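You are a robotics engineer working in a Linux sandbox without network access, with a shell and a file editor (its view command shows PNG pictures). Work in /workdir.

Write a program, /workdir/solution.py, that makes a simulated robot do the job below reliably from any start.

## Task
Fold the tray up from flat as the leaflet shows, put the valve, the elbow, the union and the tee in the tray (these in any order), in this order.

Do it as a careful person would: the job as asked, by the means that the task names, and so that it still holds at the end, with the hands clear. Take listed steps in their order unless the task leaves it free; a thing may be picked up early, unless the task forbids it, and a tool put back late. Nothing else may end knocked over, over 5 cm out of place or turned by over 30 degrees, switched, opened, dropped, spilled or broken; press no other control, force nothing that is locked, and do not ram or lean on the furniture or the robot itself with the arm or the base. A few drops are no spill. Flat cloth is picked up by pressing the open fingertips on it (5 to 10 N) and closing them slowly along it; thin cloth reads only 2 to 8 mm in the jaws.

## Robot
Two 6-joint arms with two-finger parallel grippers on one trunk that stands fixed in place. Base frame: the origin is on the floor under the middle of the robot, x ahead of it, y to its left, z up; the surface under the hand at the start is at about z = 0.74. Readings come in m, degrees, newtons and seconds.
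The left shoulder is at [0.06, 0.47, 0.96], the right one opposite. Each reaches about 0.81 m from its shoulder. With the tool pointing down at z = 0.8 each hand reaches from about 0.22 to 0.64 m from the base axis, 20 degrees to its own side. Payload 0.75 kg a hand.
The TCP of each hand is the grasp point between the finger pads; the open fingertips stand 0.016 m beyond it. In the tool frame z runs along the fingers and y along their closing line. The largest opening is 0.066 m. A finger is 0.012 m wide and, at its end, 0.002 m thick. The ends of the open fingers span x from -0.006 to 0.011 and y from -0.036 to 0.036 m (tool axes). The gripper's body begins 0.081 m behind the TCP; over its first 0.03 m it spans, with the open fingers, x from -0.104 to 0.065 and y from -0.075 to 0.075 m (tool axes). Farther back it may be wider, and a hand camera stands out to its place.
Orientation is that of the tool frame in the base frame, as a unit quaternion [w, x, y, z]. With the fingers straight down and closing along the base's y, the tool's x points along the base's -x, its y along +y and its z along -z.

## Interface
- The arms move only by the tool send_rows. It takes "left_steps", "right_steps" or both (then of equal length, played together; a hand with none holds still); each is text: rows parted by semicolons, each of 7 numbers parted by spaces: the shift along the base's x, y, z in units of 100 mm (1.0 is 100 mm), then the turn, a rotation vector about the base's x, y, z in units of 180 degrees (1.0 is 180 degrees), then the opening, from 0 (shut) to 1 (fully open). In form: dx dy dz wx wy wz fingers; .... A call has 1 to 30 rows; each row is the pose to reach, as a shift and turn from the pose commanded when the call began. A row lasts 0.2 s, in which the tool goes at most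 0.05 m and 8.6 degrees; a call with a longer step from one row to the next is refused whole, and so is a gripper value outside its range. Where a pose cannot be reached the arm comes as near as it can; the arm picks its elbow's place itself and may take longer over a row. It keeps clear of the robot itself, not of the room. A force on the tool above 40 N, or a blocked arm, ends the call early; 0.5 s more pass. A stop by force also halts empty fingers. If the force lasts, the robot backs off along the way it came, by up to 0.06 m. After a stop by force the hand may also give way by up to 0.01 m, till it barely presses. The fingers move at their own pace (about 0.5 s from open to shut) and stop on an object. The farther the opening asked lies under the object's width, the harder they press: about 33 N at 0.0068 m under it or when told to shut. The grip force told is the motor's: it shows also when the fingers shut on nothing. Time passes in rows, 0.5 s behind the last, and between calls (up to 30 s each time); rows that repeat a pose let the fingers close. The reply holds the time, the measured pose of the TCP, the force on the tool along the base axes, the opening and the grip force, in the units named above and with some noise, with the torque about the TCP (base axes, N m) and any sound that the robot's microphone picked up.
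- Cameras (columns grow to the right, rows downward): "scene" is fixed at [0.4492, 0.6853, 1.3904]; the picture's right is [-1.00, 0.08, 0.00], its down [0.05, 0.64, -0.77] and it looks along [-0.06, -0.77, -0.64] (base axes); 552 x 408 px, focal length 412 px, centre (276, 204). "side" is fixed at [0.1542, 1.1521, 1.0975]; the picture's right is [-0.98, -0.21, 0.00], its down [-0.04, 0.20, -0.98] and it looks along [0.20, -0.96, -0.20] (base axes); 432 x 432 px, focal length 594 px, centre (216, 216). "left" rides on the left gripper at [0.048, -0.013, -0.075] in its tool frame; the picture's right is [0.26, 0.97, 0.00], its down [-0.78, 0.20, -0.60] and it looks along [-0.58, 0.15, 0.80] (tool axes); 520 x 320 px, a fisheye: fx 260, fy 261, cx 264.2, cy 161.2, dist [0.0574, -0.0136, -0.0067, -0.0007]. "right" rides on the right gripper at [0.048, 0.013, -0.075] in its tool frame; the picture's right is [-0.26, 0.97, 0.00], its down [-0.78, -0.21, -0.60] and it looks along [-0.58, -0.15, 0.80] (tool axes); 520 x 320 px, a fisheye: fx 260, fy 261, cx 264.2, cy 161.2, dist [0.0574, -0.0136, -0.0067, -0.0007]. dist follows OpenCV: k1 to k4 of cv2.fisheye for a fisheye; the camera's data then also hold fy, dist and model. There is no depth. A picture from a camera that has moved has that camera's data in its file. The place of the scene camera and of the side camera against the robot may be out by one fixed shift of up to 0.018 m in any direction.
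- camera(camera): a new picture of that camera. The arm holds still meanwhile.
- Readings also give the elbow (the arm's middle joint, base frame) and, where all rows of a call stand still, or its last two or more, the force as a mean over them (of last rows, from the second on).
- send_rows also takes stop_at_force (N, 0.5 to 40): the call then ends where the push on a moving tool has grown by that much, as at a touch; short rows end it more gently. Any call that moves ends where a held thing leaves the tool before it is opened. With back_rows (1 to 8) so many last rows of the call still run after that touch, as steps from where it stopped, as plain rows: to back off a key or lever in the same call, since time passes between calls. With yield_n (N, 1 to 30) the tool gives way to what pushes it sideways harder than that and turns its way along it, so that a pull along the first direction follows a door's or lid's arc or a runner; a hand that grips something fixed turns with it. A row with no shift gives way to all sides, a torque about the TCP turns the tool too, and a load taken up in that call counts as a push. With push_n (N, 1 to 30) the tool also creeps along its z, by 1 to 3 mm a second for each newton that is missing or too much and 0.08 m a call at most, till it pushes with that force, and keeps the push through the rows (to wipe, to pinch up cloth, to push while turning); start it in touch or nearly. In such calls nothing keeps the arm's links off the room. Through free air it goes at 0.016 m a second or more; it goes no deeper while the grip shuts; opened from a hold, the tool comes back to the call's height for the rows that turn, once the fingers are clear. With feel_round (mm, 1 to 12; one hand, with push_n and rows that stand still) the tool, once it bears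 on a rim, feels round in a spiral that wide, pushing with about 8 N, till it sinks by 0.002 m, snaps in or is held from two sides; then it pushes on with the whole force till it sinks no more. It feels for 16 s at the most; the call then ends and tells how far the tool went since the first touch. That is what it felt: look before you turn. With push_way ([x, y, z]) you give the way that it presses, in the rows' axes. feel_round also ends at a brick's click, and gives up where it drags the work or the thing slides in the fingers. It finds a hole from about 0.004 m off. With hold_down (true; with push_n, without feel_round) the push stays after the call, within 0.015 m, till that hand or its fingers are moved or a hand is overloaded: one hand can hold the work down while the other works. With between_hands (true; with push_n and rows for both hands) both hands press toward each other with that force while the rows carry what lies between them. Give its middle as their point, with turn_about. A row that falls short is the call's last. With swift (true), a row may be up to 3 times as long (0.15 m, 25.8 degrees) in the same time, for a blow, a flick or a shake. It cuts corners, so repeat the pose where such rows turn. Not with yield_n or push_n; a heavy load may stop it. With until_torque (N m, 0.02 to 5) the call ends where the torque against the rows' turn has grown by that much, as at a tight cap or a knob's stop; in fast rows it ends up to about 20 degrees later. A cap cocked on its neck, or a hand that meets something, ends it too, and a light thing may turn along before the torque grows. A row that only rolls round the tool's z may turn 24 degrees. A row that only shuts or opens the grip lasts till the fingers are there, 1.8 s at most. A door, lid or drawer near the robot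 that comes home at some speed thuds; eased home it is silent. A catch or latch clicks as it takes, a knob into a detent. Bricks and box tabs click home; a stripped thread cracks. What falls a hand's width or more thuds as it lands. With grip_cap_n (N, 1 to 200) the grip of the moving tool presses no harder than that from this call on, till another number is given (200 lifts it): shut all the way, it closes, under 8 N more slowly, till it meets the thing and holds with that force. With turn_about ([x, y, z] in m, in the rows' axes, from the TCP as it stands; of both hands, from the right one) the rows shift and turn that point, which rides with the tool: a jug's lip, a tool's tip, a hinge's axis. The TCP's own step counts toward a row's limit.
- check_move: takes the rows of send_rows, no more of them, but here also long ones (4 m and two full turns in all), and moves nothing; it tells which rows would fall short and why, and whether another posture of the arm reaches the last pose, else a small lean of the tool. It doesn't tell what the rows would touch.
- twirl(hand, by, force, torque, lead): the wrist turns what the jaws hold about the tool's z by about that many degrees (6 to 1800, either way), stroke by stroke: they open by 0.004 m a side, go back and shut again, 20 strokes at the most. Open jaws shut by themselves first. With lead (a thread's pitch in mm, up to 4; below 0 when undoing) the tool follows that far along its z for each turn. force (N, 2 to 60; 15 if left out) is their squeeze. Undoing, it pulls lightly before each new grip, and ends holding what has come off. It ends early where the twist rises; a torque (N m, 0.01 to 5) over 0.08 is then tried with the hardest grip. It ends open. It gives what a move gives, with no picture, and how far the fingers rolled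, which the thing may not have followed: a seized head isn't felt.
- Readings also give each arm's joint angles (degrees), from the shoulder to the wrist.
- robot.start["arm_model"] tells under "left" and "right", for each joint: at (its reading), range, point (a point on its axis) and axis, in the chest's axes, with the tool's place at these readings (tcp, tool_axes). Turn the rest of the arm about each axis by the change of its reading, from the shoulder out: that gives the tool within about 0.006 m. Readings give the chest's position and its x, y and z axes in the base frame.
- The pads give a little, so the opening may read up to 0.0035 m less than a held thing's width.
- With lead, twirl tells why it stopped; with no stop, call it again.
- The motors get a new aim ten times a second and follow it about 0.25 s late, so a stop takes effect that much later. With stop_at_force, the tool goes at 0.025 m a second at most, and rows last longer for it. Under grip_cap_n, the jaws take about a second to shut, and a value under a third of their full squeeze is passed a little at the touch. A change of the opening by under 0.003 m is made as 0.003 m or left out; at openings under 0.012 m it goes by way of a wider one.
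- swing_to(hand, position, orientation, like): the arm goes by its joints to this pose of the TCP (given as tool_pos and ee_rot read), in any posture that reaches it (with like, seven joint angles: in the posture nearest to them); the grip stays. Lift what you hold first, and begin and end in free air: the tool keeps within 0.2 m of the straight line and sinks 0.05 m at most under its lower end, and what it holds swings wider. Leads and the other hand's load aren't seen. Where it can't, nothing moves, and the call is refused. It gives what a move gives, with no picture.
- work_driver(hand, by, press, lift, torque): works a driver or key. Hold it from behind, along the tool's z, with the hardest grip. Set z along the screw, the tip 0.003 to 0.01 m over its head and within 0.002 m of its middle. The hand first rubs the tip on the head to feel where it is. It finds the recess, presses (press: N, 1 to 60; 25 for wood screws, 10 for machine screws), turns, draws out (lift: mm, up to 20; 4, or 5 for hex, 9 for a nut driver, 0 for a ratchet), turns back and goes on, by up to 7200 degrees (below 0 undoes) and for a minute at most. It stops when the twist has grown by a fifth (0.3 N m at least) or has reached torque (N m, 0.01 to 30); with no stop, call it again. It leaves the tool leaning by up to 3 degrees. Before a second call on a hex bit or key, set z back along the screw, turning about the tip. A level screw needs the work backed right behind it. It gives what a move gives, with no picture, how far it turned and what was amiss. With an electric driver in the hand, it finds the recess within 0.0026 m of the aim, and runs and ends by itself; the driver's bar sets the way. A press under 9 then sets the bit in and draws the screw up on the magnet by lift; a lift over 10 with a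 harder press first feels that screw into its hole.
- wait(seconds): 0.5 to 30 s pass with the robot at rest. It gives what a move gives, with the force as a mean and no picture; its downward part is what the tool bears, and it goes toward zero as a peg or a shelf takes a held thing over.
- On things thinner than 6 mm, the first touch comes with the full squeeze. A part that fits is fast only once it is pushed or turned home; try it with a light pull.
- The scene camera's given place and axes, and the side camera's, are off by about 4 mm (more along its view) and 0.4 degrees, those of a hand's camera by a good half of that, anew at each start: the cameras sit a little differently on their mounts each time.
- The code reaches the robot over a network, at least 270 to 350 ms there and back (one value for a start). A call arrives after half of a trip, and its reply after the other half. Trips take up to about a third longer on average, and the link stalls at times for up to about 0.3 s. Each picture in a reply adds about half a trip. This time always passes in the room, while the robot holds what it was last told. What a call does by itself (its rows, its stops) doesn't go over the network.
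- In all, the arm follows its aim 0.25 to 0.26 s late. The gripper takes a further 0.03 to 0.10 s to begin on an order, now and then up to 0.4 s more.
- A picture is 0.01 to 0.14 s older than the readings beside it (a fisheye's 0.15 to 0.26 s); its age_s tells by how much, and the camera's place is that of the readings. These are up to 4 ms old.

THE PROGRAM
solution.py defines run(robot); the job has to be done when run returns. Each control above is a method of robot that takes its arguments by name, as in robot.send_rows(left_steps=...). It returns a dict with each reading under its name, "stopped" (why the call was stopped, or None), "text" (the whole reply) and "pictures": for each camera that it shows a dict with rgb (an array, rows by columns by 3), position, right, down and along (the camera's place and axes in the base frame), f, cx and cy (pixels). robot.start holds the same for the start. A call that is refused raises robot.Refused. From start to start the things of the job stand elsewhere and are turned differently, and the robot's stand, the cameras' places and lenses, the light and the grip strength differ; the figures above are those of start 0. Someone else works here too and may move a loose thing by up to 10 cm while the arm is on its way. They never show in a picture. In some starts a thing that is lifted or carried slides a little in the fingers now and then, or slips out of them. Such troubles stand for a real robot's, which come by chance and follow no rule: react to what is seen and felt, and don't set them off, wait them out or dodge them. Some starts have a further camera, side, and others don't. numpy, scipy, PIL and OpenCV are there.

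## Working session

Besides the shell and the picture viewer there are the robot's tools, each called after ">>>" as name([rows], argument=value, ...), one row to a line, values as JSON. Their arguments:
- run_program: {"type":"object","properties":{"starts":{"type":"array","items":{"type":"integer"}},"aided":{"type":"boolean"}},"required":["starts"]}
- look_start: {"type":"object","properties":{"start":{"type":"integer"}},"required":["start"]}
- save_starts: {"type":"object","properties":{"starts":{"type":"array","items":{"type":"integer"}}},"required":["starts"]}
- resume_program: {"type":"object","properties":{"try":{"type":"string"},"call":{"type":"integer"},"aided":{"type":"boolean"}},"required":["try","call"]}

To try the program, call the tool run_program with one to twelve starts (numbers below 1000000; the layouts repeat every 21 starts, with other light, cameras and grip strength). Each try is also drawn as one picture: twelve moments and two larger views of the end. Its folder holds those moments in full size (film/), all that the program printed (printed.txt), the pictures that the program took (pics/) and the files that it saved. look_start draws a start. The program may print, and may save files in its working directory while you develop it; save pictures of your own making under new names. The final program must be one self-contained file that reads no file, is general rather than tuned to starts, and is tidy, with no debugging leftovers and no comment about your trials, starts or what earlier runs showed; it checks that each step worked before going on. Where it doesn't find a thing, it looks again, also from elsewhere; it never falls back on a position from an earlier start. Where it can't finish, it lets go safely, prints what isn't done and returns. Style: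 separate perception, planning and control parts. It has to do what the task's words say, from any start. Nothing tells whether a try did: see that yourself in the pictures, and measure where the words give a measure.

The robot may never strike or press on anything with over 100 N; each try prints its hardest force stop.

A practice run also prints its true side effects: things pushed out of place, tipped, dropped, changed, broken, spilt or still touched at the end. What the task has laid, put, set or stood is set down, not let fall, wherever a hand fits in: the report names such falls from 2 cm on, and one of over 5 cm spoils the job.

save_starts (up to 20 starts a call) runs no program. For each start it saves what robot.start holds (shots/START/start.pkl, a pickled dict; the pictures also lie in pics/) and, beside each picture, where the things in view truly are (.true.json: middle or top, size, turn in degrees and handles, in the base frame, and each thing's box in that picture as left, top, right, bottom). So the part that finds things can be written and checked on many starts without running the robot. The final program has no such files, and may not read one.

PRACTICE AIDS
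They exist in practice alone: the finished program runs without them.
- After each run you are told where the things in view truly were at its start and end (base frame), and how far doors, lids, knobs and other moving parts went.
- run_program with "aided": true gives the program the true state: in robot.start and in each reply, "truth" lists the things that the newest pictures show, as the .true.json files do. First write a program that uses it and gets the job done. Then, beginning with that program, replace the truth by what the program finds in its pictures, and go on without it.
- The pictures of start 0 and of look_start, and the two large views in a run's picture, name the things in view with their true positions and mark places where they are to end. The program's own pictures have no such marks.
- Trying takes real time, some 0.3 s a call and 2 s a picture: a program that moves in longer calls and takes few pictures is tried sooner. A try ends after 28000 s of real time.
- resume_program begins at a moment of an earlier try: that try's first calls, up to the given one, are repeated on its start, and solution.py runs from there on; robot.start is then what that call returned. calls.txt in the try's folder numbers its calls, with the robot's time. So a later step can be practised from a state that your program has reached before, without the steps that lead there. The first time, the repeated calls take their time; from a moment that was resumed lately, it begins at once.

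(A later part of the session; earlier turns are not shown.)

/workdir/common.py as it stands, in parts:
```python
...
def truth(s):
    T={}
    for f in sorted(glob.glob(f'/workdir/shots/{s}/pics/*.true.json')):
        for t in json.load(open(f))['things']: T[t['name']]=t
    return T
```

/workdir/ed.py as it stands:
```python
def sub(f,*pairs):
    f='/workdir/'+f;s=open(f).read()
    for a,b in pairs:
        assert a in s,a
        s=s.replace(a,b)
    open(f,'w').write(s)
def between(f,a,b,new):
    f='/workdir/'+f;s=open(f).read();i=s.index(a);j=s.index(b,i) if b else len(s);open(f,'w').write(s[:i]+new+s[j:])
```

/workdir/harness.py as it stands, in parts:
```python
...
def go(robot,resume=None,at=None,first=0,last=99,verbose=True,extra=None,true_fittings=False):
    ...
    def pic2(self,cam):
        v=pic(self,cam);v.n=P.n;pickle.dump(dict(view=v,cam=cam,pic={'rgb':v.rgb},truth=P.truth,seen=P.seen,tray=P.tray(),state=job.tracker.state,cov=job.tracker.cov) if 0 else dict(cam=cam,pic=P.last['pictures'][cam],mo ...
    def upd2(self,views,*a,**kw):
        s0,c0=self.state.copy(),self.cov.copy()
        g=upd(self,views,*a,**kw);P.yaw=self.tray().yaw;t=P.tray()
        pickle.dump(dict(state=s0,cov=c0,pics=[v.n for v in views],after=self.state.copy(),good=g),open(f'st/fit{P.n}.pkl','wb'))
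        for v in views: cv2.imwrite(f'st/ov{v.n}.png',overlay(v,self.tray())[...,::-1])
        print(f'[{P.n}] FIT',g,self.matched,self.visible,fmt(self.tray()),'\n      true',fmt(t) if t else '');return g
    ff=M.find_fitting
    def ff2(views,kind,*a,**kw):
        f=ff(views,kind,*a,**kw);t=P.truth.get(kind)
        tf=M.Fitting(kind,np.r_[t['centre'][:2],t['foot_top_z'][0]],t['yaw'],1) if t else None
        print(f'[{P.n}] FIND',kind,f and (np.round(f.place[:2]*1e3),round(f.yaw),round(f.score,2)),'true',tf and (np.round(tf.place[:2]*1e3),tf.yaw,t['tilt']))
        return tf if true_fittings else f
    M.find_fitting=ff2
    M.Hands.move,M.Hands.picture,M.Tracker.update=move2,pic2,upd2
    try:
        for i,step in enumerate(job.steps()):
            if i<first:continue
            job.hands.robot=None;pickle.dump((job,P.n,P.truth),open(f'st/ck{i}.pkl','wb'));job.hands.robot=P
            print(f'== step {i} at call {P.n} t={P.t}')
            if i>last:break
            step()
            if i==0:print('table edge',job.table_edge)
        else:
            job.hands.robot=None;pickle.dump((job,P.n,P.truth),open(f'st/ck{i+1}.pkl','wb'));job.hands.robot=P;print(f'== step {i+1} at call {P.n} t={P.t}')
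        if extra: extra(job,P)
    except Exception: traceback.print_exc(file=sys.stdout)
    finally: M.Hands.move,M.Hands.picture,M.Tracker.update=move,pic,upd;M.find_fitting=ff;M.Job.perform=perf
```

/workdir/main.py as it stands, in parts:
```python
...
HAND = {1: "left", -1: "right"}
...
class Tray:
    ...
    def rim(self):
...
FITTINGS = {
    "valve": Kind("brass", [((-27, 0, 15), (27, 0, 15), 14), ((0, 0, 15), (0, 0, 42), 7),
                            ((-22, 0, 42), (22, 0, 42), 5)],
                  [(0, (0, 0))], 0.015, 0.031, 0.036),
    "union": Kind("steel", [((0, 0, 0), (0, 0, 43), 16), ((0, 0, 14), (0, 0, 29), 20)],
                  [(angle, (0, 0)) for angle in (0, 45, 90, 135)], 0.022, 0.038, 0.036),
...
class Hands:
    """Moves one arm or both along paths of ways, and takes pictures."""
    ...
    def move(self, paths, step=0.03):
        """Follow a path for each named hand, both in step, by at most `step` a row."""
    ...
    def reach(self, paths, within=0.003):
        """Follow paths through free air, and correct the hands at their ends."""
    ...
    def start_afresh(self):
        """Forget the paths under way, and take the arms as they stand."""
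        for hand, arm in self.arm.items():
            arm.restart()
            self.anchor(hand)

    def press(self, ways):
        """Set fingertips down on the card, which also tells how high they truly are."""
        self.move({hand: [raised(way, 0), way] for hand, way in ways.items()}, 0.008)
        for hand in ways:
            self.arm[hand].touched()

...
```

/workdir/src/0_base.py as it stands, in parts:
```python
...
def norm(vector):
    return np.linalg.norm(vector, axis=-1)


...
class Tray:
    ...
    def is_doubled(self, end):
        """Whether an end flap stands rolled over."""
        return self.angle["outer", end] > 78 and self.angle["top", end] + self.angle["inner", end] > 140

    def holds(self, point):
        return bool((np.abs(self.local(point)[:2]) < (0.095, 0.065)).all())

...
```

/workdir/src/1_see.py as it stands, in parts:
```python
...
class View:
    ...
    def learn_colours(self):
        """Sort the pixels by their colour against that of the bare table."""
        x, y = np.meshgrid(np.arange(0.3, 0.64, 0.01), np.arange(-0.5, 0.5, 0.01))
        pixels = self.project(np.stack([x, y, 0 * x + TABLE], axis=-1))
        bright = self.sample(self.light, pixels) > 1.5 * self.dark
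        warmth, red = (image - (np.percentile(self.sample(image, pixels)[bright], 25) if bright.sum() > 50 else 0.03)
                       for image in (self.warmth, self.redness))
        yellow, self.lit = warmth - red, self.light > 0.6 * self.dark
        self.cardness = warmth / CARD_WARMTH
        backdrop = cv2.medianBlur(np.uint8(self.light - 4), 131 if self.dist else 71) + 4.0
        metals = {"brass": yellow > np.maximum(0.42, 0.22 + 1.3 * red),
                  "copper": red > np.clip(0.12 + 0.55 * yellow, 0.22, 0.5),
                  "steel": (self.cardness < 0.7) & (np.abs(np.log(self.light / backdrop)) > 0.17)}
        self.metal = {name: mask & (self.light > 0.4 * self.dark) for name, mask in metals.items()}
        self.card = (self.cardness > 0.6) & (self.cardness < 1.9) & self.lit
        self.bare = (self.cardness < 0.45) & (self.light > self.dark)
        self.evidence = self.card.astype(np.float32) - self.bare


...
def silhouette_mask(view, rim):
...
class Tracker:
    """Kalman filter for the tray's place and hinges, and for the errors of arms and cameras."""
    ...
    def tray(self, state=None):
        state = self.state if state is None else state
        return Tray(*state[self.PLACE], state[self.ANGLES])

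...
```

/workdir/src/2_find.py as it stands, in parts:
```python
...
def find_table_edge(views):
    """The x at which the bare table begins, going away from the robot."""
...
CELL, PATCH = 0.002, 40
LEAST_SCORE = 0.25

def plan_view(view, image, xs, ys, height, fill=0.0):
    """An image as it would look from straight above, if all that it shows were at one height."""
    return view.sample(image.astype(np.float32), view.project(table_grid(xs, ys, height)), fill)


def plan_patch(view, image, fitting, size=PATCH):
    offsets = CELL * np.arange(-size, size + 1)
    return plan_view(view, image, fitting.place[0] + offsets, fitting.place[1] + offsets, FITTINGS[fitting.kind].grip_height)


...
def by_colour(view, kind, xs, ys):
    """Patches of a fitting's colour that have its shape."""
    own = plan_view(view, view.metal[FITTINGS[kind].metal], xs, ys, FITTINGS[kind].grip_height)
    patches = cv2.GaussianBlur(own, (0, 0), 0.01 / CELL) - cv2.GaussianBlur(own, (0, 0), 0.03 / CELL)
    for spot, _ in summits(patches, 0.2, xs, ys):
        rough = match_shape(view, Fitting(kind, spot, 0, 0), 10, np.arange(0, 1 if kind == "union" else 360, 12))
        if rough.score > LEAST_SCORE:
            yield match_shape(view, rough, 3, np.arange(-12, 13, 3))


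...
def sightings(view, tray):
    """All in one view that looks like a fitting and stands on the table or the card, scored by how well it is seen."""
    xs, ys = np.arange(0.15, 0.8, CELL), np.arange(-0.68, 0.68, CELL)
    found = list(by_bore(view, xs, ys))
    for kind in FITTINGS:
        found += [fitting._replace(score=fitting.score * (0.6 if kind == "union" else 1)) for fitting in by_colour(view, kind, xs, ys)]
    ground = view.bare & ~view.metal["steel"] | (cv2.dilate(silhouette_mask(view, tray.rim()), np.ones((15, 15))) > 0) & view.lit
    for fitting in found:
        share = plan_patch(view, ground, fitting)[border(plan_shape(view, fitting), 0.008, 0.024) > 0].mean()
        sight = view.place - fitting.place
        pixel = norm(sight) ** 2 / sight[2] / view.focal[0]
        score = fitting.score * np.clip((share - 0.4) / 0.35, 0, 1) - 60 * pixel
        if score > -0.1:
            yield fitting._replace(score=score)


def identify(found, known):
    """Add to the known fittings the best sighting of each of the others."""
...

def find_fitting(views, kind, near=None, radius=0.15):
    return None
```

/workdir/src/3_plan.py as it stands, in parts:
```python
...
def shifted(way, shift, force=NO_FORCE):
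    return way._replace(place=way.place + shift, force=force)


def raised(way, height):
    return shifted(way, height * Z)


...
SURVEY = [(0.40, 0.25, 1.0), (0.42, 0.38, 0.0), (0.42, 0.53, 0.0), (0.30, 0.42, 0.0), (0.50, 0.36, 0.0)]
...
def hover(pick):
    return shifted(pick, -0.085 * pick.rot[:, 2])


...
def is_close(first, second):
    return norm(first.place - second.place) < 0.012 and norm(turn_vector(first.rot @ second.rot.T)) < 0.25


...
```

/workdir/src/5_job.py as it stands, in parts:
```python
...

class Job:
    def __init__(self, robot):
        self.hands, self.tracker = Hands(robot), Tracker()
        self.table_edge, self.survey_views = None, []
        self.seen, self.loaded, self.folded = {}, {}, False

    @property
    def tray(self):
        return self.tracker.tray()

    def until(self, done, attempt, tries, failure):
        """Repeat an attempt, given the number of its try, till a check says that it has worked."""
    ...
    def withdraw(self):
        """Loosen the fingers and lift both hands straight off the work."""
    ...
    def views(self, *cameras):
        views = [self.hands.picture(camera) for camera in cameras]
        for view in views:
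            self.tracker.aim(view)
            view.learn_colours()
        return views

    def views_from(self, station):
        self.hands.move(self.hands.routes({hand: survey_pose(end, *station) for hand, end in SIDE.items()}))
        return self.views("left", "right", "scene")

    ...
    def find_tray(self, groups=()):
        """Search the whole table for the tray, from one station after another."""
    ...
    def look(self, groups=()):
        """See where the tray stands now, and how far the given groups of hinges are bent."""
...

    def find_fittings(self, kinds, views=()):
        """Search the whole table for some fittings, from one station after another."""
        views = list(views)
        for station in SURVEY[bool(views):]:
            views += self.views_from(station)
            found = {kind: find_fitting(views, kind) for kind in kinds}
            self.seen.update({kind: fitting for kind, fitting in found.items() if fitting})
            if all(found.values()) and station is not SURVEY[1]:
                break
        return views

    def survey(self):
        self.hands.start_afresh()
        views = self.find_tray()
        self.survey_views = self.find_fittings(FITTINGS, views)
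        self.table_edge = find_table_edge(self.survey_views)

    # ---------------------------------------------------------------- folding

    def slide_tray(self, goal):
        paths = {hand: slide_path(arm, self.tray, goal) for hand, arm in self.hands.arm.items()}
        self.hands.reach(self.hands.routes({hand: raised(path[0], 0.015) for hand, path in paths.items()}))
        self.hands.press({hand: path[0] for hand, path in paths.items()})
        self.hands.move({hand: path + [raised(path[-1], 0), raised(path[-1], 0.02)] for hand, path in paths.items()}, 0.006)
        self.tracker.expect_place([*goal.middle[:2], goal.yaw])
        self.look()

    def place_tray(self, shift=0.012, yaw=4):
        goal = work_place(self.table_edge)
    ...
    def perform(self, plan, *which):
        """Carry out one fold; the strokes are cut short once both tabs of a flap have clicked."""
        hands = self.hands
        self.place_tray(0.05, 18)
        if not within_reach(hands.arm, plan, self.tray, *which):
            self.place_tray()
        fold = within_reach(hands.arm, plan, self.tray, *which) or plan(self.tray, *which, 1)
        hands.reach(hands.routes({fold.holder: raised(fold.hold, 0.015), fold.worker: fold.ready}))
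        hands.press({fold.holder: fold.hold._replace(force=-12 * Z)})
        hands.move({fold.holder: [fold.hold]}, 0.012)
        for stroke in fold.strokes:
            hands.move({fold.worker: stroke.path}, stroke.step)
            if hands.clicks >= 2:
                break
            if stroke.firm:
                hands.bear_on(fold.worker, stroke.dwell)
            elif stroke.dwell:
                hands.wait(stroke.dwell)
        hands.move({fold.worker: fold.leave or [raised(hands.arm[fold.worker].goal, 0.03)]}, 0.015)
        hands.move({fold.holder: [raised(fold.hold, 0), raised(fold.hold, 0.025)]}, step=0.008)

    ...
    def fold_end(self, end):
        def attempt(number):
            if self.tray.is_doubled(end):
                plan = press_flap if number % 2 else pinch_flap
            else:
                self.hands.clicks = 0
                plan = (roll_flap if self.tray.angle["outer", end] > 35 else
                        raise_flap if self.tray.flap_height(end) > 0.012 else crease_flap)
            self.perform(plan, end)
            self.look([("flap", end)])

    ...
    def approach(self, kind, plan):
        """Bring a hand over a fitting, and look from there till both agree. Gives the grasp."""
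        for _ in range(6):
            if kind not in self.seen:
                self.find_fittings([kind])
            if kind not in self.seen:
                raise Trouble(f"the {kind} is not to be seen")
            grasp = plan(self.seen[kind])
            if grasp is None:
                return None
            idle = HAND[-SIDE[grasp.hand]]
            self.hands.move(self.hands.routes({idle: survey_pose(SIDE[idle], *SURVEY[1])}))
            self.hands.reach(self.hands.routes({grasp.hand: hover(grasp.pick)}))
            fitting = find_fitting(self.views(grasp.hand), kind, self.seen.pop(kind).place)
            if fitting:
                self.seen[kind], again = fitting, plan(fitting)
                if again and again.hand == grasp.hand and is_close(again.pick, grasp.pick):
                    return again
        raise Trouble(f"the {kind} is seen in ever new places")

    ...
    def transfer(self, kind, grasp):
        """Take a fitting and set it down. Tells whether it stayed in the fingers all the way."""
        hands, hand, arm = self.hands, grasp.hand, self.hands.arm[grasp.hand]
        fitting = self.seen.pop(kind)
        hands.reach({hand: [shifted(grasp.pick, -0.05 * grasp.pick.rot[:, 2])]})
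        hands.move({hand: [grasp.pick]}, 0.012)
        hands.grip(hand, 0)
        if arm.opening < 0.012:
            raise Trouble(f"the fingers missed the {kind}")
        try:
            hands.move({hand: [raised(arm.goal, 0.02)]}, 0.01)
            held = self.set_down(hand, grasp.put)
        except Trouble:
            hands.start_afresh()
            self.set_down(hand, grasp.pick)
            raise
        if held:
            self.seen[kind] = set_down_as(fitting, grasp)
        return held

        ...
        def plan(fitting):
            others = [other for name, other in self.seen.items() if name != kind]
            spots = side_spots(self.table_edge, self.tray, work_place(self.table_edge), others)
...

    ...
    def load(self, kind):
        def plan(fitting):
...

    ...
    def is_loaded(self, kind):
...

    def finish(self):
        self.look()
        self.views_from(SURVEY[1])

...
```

View /tmp/a.png

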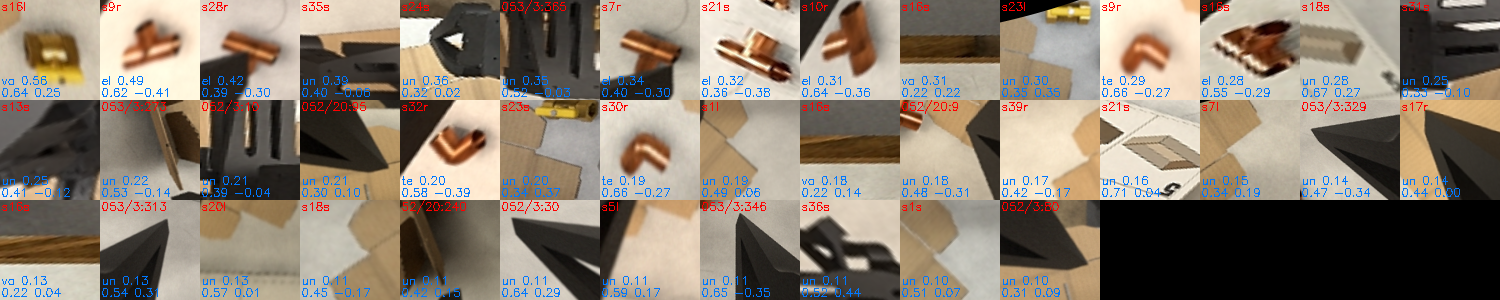

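```bash
cd /workdir; python3 sum.py 053_start3 229 245; grep -n "" runs/053_start3/calls.txt | sed -n '241,243p' | cut -c1-400
```

```text
#### /workdir/runs/053_start3
[229] l e=[-1  0 -1]/0.2 d-3 F=[ 3 -2  2] (449 -5 16.8) W 82 83 E 86 86 84 89 L 69 21 3 R 0 0? 0? lo=66
[230] l e=[ 2  0 -2]/0.4 d-3 F=[ 5 -2  3] (449 -5 16.8) W 83 83 E 93 93 84 89 L 91 70 12 R 0 0? 0? lo=66
[231] l e=[ 1  1 -1]/0.4 d-3 F=[ 3 -2  5] (449 -5 16.8) W 86 86 E 91 91 84 89 L 89 98 25 R 0 0? 0? lo=49
[232] l e=[-2 -1  1]/0.5 d-3 F=[-1 -1 10] (449 -5 16.8) W 86 86 E 90 90 84 89 L 89 98 62 R 0 0? 0? lo=18
[234] l e=[-3  0  3]/0.6 d-3 F=[-3  0 -2] (449 -5 16.8) W 86 86 E 90 90 84 89 L 89 95 53 R 0 0? 0? lo=27
[235] l e=[ 2  1 -4]/0.6 d-3 F=[0 0 3] (449 -5 16.8) W 86 86 E 90 90 84 89 L 89 98 63 R 0 0? 0? lo=39
[236] l e=[ 0 -1 -2]/0.4 d-3 (448 -4 17.4) W 86 86 E 90 90 84 89 L 90 70 110 R 0 0? 0? lo=8
[238] l e=[-1 -1 -1]/0.5 d-3 F=[-2  1 12] (448 -4 17.4) W 86 86 E 90 90 84 89 L 90 71 109 R 0 0? 0? lo=8
[240] l e=[-1 -1 -1]/0.5 d-3 F=[-3  0 20] (448 -4 17.4) W 86 86 E 90 90 84 89 L 90 78 102 R 0 0? 0? lo=8
   !! 241 heard: click, click
   !! 242 stopped in row 5 (right hand): the force on the tool passed its limit at 40 N (the readings are from after the stop); the commanded pose is now the measured one
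[242] l e=[  1  -1 -77]/0.3 d-3 F=[-1  0  1] (448 -4 17.4) W 87 88 E 90 90 84 89 L 90 80 99 R 0 0? 0? lo=40
Trying again: a move ended early (stopped in row 5 (right hand): the force on the tool passed its limit at 40 N (the readings are from after the stop); the commanded pose
[245] l e=[0 1 0]/0.2 d-3 (448 -4 17.4) W 87 88 E 90 90 84 89 L 90 80 99 R 0 0? 0? lo=51
241:241 655.3 s wait
242:242 657.0 s send_rows
243:243 658.1 s swing_to
```

```bash
cd /workdir; grep -h -B1 -A4 -- "-- perform" runs/053_start3/log.txt runs/052_start20/log.txt | grep -E "perform|F=" | sed 's/(4.*//' | awk '/perform/{printf "\n%s %s%s ",$3,$4,$5;next}{printf "%s | ",$0}' | cut -c1-200; grep -n "stopped\|limit" runs/052*/log.txt | cut -c1-150
```

```text
crease_flap (1,) [202] r e=[-2  0  0]/0.3 d3 F=[-3 -5 20]  | [203] r e=[-2  0  0]/0.3 d3 F=[-2 -1 30]  | [204] l e=[-4 -1  1]/1.1 d-3 F=[14 -3 10]  | 
raise_flap (1,) [214] r e=[-1  0  0]/0.2 d3 F=[ 0  0 17]  | [215] r e=[-1  0  0]/0.2 d3 F=[ 0  0 26]  | [216] l e=[ 3 -3 -5]/1.1 d-3 F=[ 3 -2  1]  | 
roll_flap (1,) [227] r e=[-2  0  0]/0.3 d3 F=[ 1  2 18]  | [228] r e=[-2  0  0]/0.2 d3 F=[-1  2 29]  | 
crease_flap (-1,) [251] l e=[ 0 -1  0]/0.3 d-3 F=[-1  0 16]  | [252] l e=[ 0 -1  0]/0.1 d-3 F=[-1  2 26]  | [253] r e=[-2  1  1]/0.6 d3 F=[-14  -6  14]  | 
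raise_flap (-1,) [263] l e=[1 0 0]/0.2 d-3 F=[ 3  0 20]  | [264] l e=[1 0 0]/0.1 d-3 F=[ 1  0 31]  | [265] r e=[ 0 -4 -9]/1.4 d3 F=[-2  0 -3]  | 
roll_flap (-1,) [275] l e=[ 1 -2  0]/0.4 d-3 F=[ 5 -3 21]  | [276] l e=[ 1 -2  0]/0.3 d-3 F=[ 3 -1 28]  | [277] r e=[2 0 2]/0.4 d3 F=[-2 -4  0]  | 
crease_wall (1,) [54] l e=[0 1 1]/0.5 d3 F=[ 1  0 18]  | [55] l e=[0 1 0]/0.8 d4 F=[-4  2 27]  | [56] r e=[ 0 -5  0]/1.0 d1 F=[ -3 -16  12]  | 
crease_wall (-1,) [66] r e=[2 0 1]/0.6 d1 F=[ 0  1 16]  | [67] r e=[2 0 0]/0.4 d2 F=[ 5  5 22]  | [68] l e=[1 1 0]/0.4 d4 F=[-2 11  8]  | 
raise_wall (1,) [78] r e=[ 0 -2 -3]/0.4 d2 F=[-1  2 16]  | [79] r e=[ 0 -2 -1]/0.3 d-0 F=[-1  1 26]  | [80] l e=[ 0 -6 -9]/0.9 d4 F=[-6  7 -7]  | 
raise_wall (-1,) [98] l e=[ 2 -1 -2]/0.2 d4 F=[-1  2 17]  | [99] l e=[ 2 -1 -1]/0.1 d2 F=[-2  0 25]  | [100] r e=[ 0 -1  0]/0.3 d-0 F=[-1 -8 -2]  | 
fold_ear (1,1) 
fold_ear (1,1) 
fold_ear (1,1) [137] r e=[2 1 6]/0.8 d1 l e=[  1 -15 -13]/2.7 d2 F=[-2  0  1]  | 
fold_ear (1,-1) [151] r e=[ 0 -1  0]/0.4 d-1 F=[-2 -1 22]  | 
fold_ear (-1,1) 
fold_ear (-1,-1) [172] l e=[1 0 0]/0.7 d2 F=[ 0  2 18]  | 
crease_flap (1,) [182] r e=[0 0 0]/0.1 d-1 F=[-1  0 17]  | 
crease_flap (1,) [194] r e=[ 1 -1  0]/0.1 d-1 F=[-1  0 18]  | 
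crease_flap (1,) [206] r e=[0 0 0]/0.3 d-1 F=[-1  0 19]  | 
crease_flap (1,) 
raise_flap (1,) [231] r e=[0 0 0]/0.1 d-1 F=[-1 -1 19]  | 
roll_flap (1,) 
roll_flap (1,) [263] r e=[ 0 -1  0]/0.2 d-1 F=[-2  0 21]  | 
roll_flap (1,) [280] r e=[-1  0  0]/0.1 d-1 F=[-1  0 20]  | 
roll_flap (1,) [297] r e=[0 0 0]/0.2 d-1 F=[-1  2 18]  | 
roll_flap (1,) [314] l e=[ 1 -1  0]/0.7 d2 F=[ 1  0 11] r e=[0 0 0]/0.1 d-1 F=[-1 -2 13]  | 
roll_flap (1,) [333] r e=[1 1 0]/0.0 d-1 F=[ 0  2 19]  | 
roll_flap (1,) [346] r e=[ 0 -1  0]/0.3 d-1 F=[-1 -1 18]  | 
roll_flap (1,) [363] r e=[0 1 0]/0.2 d-1 F=[ 1  1 19]  | 
roll_flap (1,) [380] r e=[-1  1  0]/0.1 d-1 F=[-1  0 19]  | 
runs/052_start20/log.txt:102:   !! 101 stopped in row 12 (left hand): the force on the tool passed its limit at 40 N (the readings are from after the 
runs/052_start20/log.txt:104:Trying again: a move ended early (stopped in row 12 (left hand): the force on the tool passed its limit at 40 N (the read
runs/052_start20/log.txt:157:   !! 130 stopped in row 9 (left hand): the force on the tool passed its limit at 44 N (the readings are from after the s
runs/052_start20/log.txt:159:Trying again: a move ended early (stopped in row 9 (left hand): the force on the tool passed its limit at 44 N (the readi
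runs/052_start20/log.txt:415:   !! 271 stopped in row 7 (left hand): the force on the tool passed its limit at 44 N (the readings are from after the s
runs/052_start20/log.txt:417:Trying again: a move ended early (stopped in row 7 (left hand): the force on the tool passed its limit at 44 N (the readi
runs/052_start20/log.txt:447:   !! 288 stopped in row 7 (left hand): the force on the tool passed its limit at 55 N (the readings are from after the s
runs/052_start20/log.txt:449:Trying again: a move ended early (stopped in row 7 (left hand): the force on the tool passed its limit at 55 N (the readi
runs/052_start20/log.txt:479:   !! 305 stopped in row 7 (left hand): the force on the tool passed its limit at 58 N (the readings are from after the s
runs/052_start20/log.txt:481:Trying again: a move ended early (stopped in row 7 (left hand): the force on the tool passed its limit at 58 N (the readi
runs/052_start20/log.txt:514:   !! 324 stopped in row 7 (left hand): the force on the tool passed its limit at 41 N (the readings are from after the s
runs/052_start20/log.txt:516:Trying again: a move ended early (stopped in row 7 (left hand): the force on the tool passed its limit at 41 N (the readi
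runs/052_start20/log.txt:539:   !! 337 stopped in row 7 (left hand): the force on the tool passed its limit at 40 N (the readings are from after the s
runs/052_start20/log.txt:541:Trying again: a move ended early (stopped in row 7 (left hand): the force on the tool passed its limit at 40 N (the readi
runs/052_start20/log.txt:571:   !! 354 stopped in row 8 (left hand): the force on the tool passed its limit at 42 N (the readings are from after the s
runs/052_start20/log.txt:573:Trying again: a move ended early (stopped in row 8 (left hand): the force on the tool passed its limit at 42 N (the readi
runs/052_start20/log.txt:603:   !! 371 stopped in row 7 (left hand): the force on the tool passed its limit at 44 N (the readings are from after the s
runs/052_start20/log.txt:605:Trying again: a move ended early (stopped in row 7 (left hand): the force on the tool passed its limit at 44 N (the readi
runs/052_start20/log.txt:635:   !! 388 stopped in row 6 (left hand): the force on the tool passed its limit at 46 N (the readings are from after the s
runs/052_start20/log.txt:637:Trying again: a move ended early (stopped in row 6 (left hand): the force on the tool passed its limit at 46 N (the readi
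runs/052_start3/log.txt:158:   !! 158 stopped in row 1 (left hand): the force on the tool passed its limit at 45 N (the readings are from after the st
runs/052_start3/log.txt:160:Trying again: a move ended early (stopped in row 1 (left hand): the force on the tool passed its limit at 45 N (the readin
runs/052_start3/log.txt:299:   !! 233 stopped in row 9 (left hand): the held thing left the tool; the commanded pose is now the measured one
runs/052_start3/log.txt:337:   !! 255 stopped in row 5 (left hand): the force on the tool passed its limit at 40 N (the readings are from after the st
runs/052_start3/log.txt:339:Trying again: a move ended early (stopped in row 5 (left hand): the force on the tool passed its limit at 40 N (the readin
runs/052_start3/log.txt:400:   !! 289 stopped in row 7 (left hand): the force on the tool passed its limit at 40 N (the readings are from after the st
runs/052_start3/log.txt:402:Trying again: a move ended early (stopped in row 7 (left hand): the force on the tool passed its limit at 40 N (the readin
```

```bash
cd /workdir; python3 - <<'E'
from ed import *
sub('src/2_find.py',('''

def find_fitting(views, kind, near=None, radius=0.15):
    return None
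''',''),
('LEAST_SCORE = 0.25','LEAST_SCORE, FAIR_SCORE, SURE_SCORE = 0.1, 0.25, 0.42'),
('if rough.score > LEAST_SCORE','if rough.score > FAIR_SCORE'),('if score > -0.1:','if score > LEAST_SCORE:'),
('def plan_patch(view, image, fitting, size=PATCH):','def plan_patch(view, image, fitting, size=PATCH, fill=0.0):'),
("    return plan_view(view, image, fitting.place[0] + offsets, fitting.place[1] + offsets, FITTINGS[fitting.kind].grip_height)",
 "    xs, ys = fitting.place[:2, None] + offsets\n    return plan_view(view, image, xs, ys, FITTINGS[fitting.kind].grip_height, fill)"),
("plan_patch(view, ground, fitting)[","plan_patch(view, ground, fitting, fill=0.5)["),
("    ground = view.bare & ~view.metal[\"steel\"] | (cv2.dilate(silhouette_mask(view, tray.rim()), np.ones((15, 15))) > 0) & view.lit\n",
 "    near_tray = cv2.dilate(silhouette_mask(view, tray.rim()), np.ones((15, 15))) > 0\n    ground = view.bare & ~view.metal[\"steel\"] | near_tray & (view.bare | view.lit & (view.cardness > 0.6))\n"))
sub('src/1_see.py',('"steel": (self.cardness < 0.7) & (np.abs(np.log(self.light / backdrop)) > 0.17)}','"steel": (self.cardness < 0.7) & (np.abs(np.log(self.light / backdrop)) > 0.17) & (self.light > self.dark)}'))
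sub('src/3_plan.py',('-0.085 * pick.rot','-0.065 * pick.rot'))
between('src/5_job.py','    def find_fittings(','    # ---------------------------------------------------------------- folding','''    def sightings(self, views):
        return [fitting for view in views for fitting in sightings(view, self.tray)]

    def find_fittings(self, views):
        """Find the fittings whose place is not known, in these views or else from one station after another."""
        found = self.sightings(views)
        for station in SURVEY:
            best = identify(found, self.seen)
            if all(kind in self.seen or kind in best and best[kind].score > SURE_SCORE for kind in FITTINGS):
                break
            found += self.sightings(self.views_from(station))
        self.seen = identify(found, self.seen)

    def survey(self):
        self.hands.start_afresh()
        self.survey_views = self.find_tray() + self.views_from(SURVEY[1]) + self.views_from(SURVEY[2])
        self.table_edge = find_table_edge(self.survey_views)
        self.find_fittings(self.survey_views)

''')
sub('src/5_job.py',("self.seen, self.loaded, self.folded = {}, {}, False","self.seen, self.latched = {}, set()"),
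('''        hands.move({fold.holder: [fold.hold]}, 0.012)
''','''        spare = max(0.0, MOST_HOLD - norm(hands.arm[fold.holder].force))
        hands.move({fold.holder: [fold.hold._replace(force=np.maximum(fold.hold.force, light.force - spare * Z))]}, 0.012)
'''),
("        hands.press({fold.holder: fold.hold._replace(force=-12 * Z)})\n","        light = fold.hold._replace(force=-12 * Z)\n        hands.press({fold.holder: light})\n"),
("hands.move({fold.worker: fold.leave or [raised(hands.arm[fold.worker].goal, 0.03)]}, 0.015)","hands.move({fold.holder: [light], fold.worker: fold.leave or [raised(hands.arm[fold.worker].goal, 0.03)]}, 0.015)"),
("class Job:\n","MOST_HOLD = 27\n\n\nclass Job:\n"),
("""        self.hands.clicks = 0

""","""        self.hands.clicks = 0
        self.latched.add(end)

"""),
("""                self.find_fittings([kind])
""","""                self.find_fittings([])
"""),
("""            fitting = find_fitting(self.views(grasp.hand), kind, self.seen.pop(kind).place)
            if fitting:
                self.seen[kind], again = fitting, plan(fitting)
                if again and again.hand == grasp.hand and is_close(again.pick, grasp.pick):
                    return again
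""","""            expected = self.seen.pop(kind)
            fresh = identify([fitting for fitting in self.sightings(self.views(grasp.hand)) if may_be(fitting, expected)], {})
            self.seen = identify(self.seen.values(), fresh)
            again = kind in fresh and plan(fresh[kind])
            if again and again.hand == grasp.hand and is_close(again.pick, grasp.pick):
                return again
"""),
("        hands.reach({hand: [shifted(grasp.pick, -0.05 * grasp.pick.rot[:, 2])]})\n","        hands.reach({hand: [hover(grasp.pick)]})\n"),
("""            self.look()

        self.until(lambda: self.is_loaded""","""            self.count_load()

        self.until(lambda: self.is_loaded"""))
s=open('src/5_job.py').read();i=s.index('    def finish(')
s=s[:i]+'''    def count_load(self):
        """Look into the tray, and forget the place of any fitting that should be there and is not."""
        loaded = [kind for kind in FITTINGS if self.is_loaded(kind)]
        inside = [fitting for fitting in self.sightings(self.look()) if fitting.kind in loaded and self.tray.holds(fitting.place)]
        self.seen = identify(inside, {kind: fitting for kind, fitting in self.seen.items() if kind not in loaded})

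    def load_all(self):
        """Load every fitting; one that gives trouble is tried again after the others."""
        for kind in 2 * list(FITTINGS):
            try:
                self.load(kind)
            except Trouble as trouble:
                print(f"Passing over for now: {trouble}.")

    # ---------------------------------------------------------------- the whole

    def steps(self):
        return [self.survey, self.clear_space, self.place_tray, self.crease_walls,
                *[partial(self.raise_wall, side) for side in HAND],
                *[partial(self.fold_ear, end, side) for end in HAND for side in HAND],
                *[partial(self.fold_end, end) for end in HAND], self.load_all]

    def undone(self):
        folded = all(end in self.latched and self.tray.is_doubled(end) for end in HAND)
        return (["the tray is not folded up"] * (not folded)
                + [f"the {kind} is not in the tray" for kind in FITTINGS if not self.is_loaded(kind)])


def run(robot):
    job = Job(robot)
    try:
        for step in job.steps():
            step()
    except (Trouble, robot.Refused) as trouble:
        print(f"Giving up: {trouble}.")
        job.withdraw()
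    undone = job.undone()
    print("Not done: " + "; ".join(undone) + "." if undone else "The tray is folded up and holds all four fittings.")
'''
open('src/5_job.py','w').write(s)
open('src/2_find.py','a').write('''

def may_be(sighting, fitting):
    """Whether a sighting may be of this fitting, even if it was moved or mistaken for its like."""
    return (sighting.score > FAIR_SCORE and norm(sighting.place - fitting.place) < 0.14
            and FITTINGS[sighting.kind].metal == FITTINGS[fitting.kind].metal)
''')
between('harness.py','    ff=M.find_fitting','    M.Hands.move,M.Hands.picture,M.Tracker.update=move2','''    ff=M.identify
    def ff2(found,known):
        r=ff(found,known);o=''
        for k,f in r.items():
            t=P.truth.get(k)
            if k in known or not isinstance(found,list): continue
            sym={'valve':180,'union':1}.get(k,360)
            o+=' %s %.2f (%.0f %.0f)'%(k,f.score,*f.place[:2]*1e3)+(' err %.0f/%.0f%s;'%(M.norm(f.place[:2]-t['centre'][:2])*1e3,(f.yaw-t['yaw']+sym/2)%sym-sym/2,' TILT%d'%t['tilt'] if t['tilt']>10 else '') if t else '')
        if o:print(f'[{P.n}] FIND'+o)
        return r
    M.identify=ff2
''')
sub('harness.py',('M.find_fitting=ff;','M.identify=ff;'),("        if extra:","        print('UNDONE',job.undone())\n        if extra:"))
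E
sed -n 1,200p sum.py; sh dev.sh "last=2"; grep -n "def load\b" -A18 src/5_job.py | head -30
```

```text
import sys,glob,re
"sum.py RUN [lo hi]: compact log; with lo hi all move lines of these calls"
d=glob.glob(f'/workdir/runs/{sys.argv[1]}*')
rng=tuple(map(int,sys.argv[2:4])) if len(sys.argv)>3 else None
for r in sorted(d):
    print('####',r);L=open(r+'/log.txt').read().split('\n');n=0;perf=''
    for i,l in enumerate(L):
        if 'stops so far' in l: continue
        m=re.match(r'\s*(?:!! |\[)(\d+)',l)
        if m:n=int(m.group(1))
        if rng:
            if rng[0]<=n<=rng[1]:print(l[:170])
            continue
        if re.match(r'\[\d+\] [lr] e=',l) or l.startswith(('      true','==')):continue
        if l.startswith('-- perform'):perf=l[11:].replace(' ','');continue
        if ' FIT ' in l:
            t=L[i+1].replace('      true','').replace('?','').replace('-0 ','0 ')
            num=lambda s:[float(x) for x in re.findall(r'-?[\d.]+',re.sub(r' t\d+','',s))];e=num(l[l.index('('):]);tt=num(t) if t.strip() else e;names='x y yaw W+ W- E++ E+- E-+ E--'.split()
            bad=[f'{k}={a:.0f}' for k,a,b,tol in zip(names,e,tt,(6,6,3,4,4,20,20,20,20)) if abs(a-b)>tol]
            print(f'[{n}]',perf,'' if 'True' in l else 'NOFIT',t,'EST '+' '.join(bad) if bad else '');perf='';continue
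        if ' FIND ' in l and 'None true' in l:continue
        print(re.sub(r'\(the readings.*|; the commanded.*','',l)[:140])
254:    def load(self, kind):
255-        def plan(fitting):
256-            others = [other for name, other in self.seen.items() if name != kind and self.tray.holds(other.place)]
257-            return None if self.tray.holds(fitting.place) else into_tray(self.hands.arm.values(), fitting, self.tray, others)
258-
259-        def attempt(_):
260-            grasp = self.approach(kind, plan)
261-            if grasp:
262-                self.transfer(kind, grasp)
263-            elif not self.is_loaded(kind):
264-                self.move_aside(kind)
265-            self.count_load()
266-
267-        self.until(lambda: self.is_loaded(kind), attempt, 7, f"the {kind} could not be put into the tray")
268-
269-    def is_loaded(self, kind):
270-        return kind in self.seen and self.tray.holds(self.seen[kind].place)
271-
272-    def count_load(self):
```

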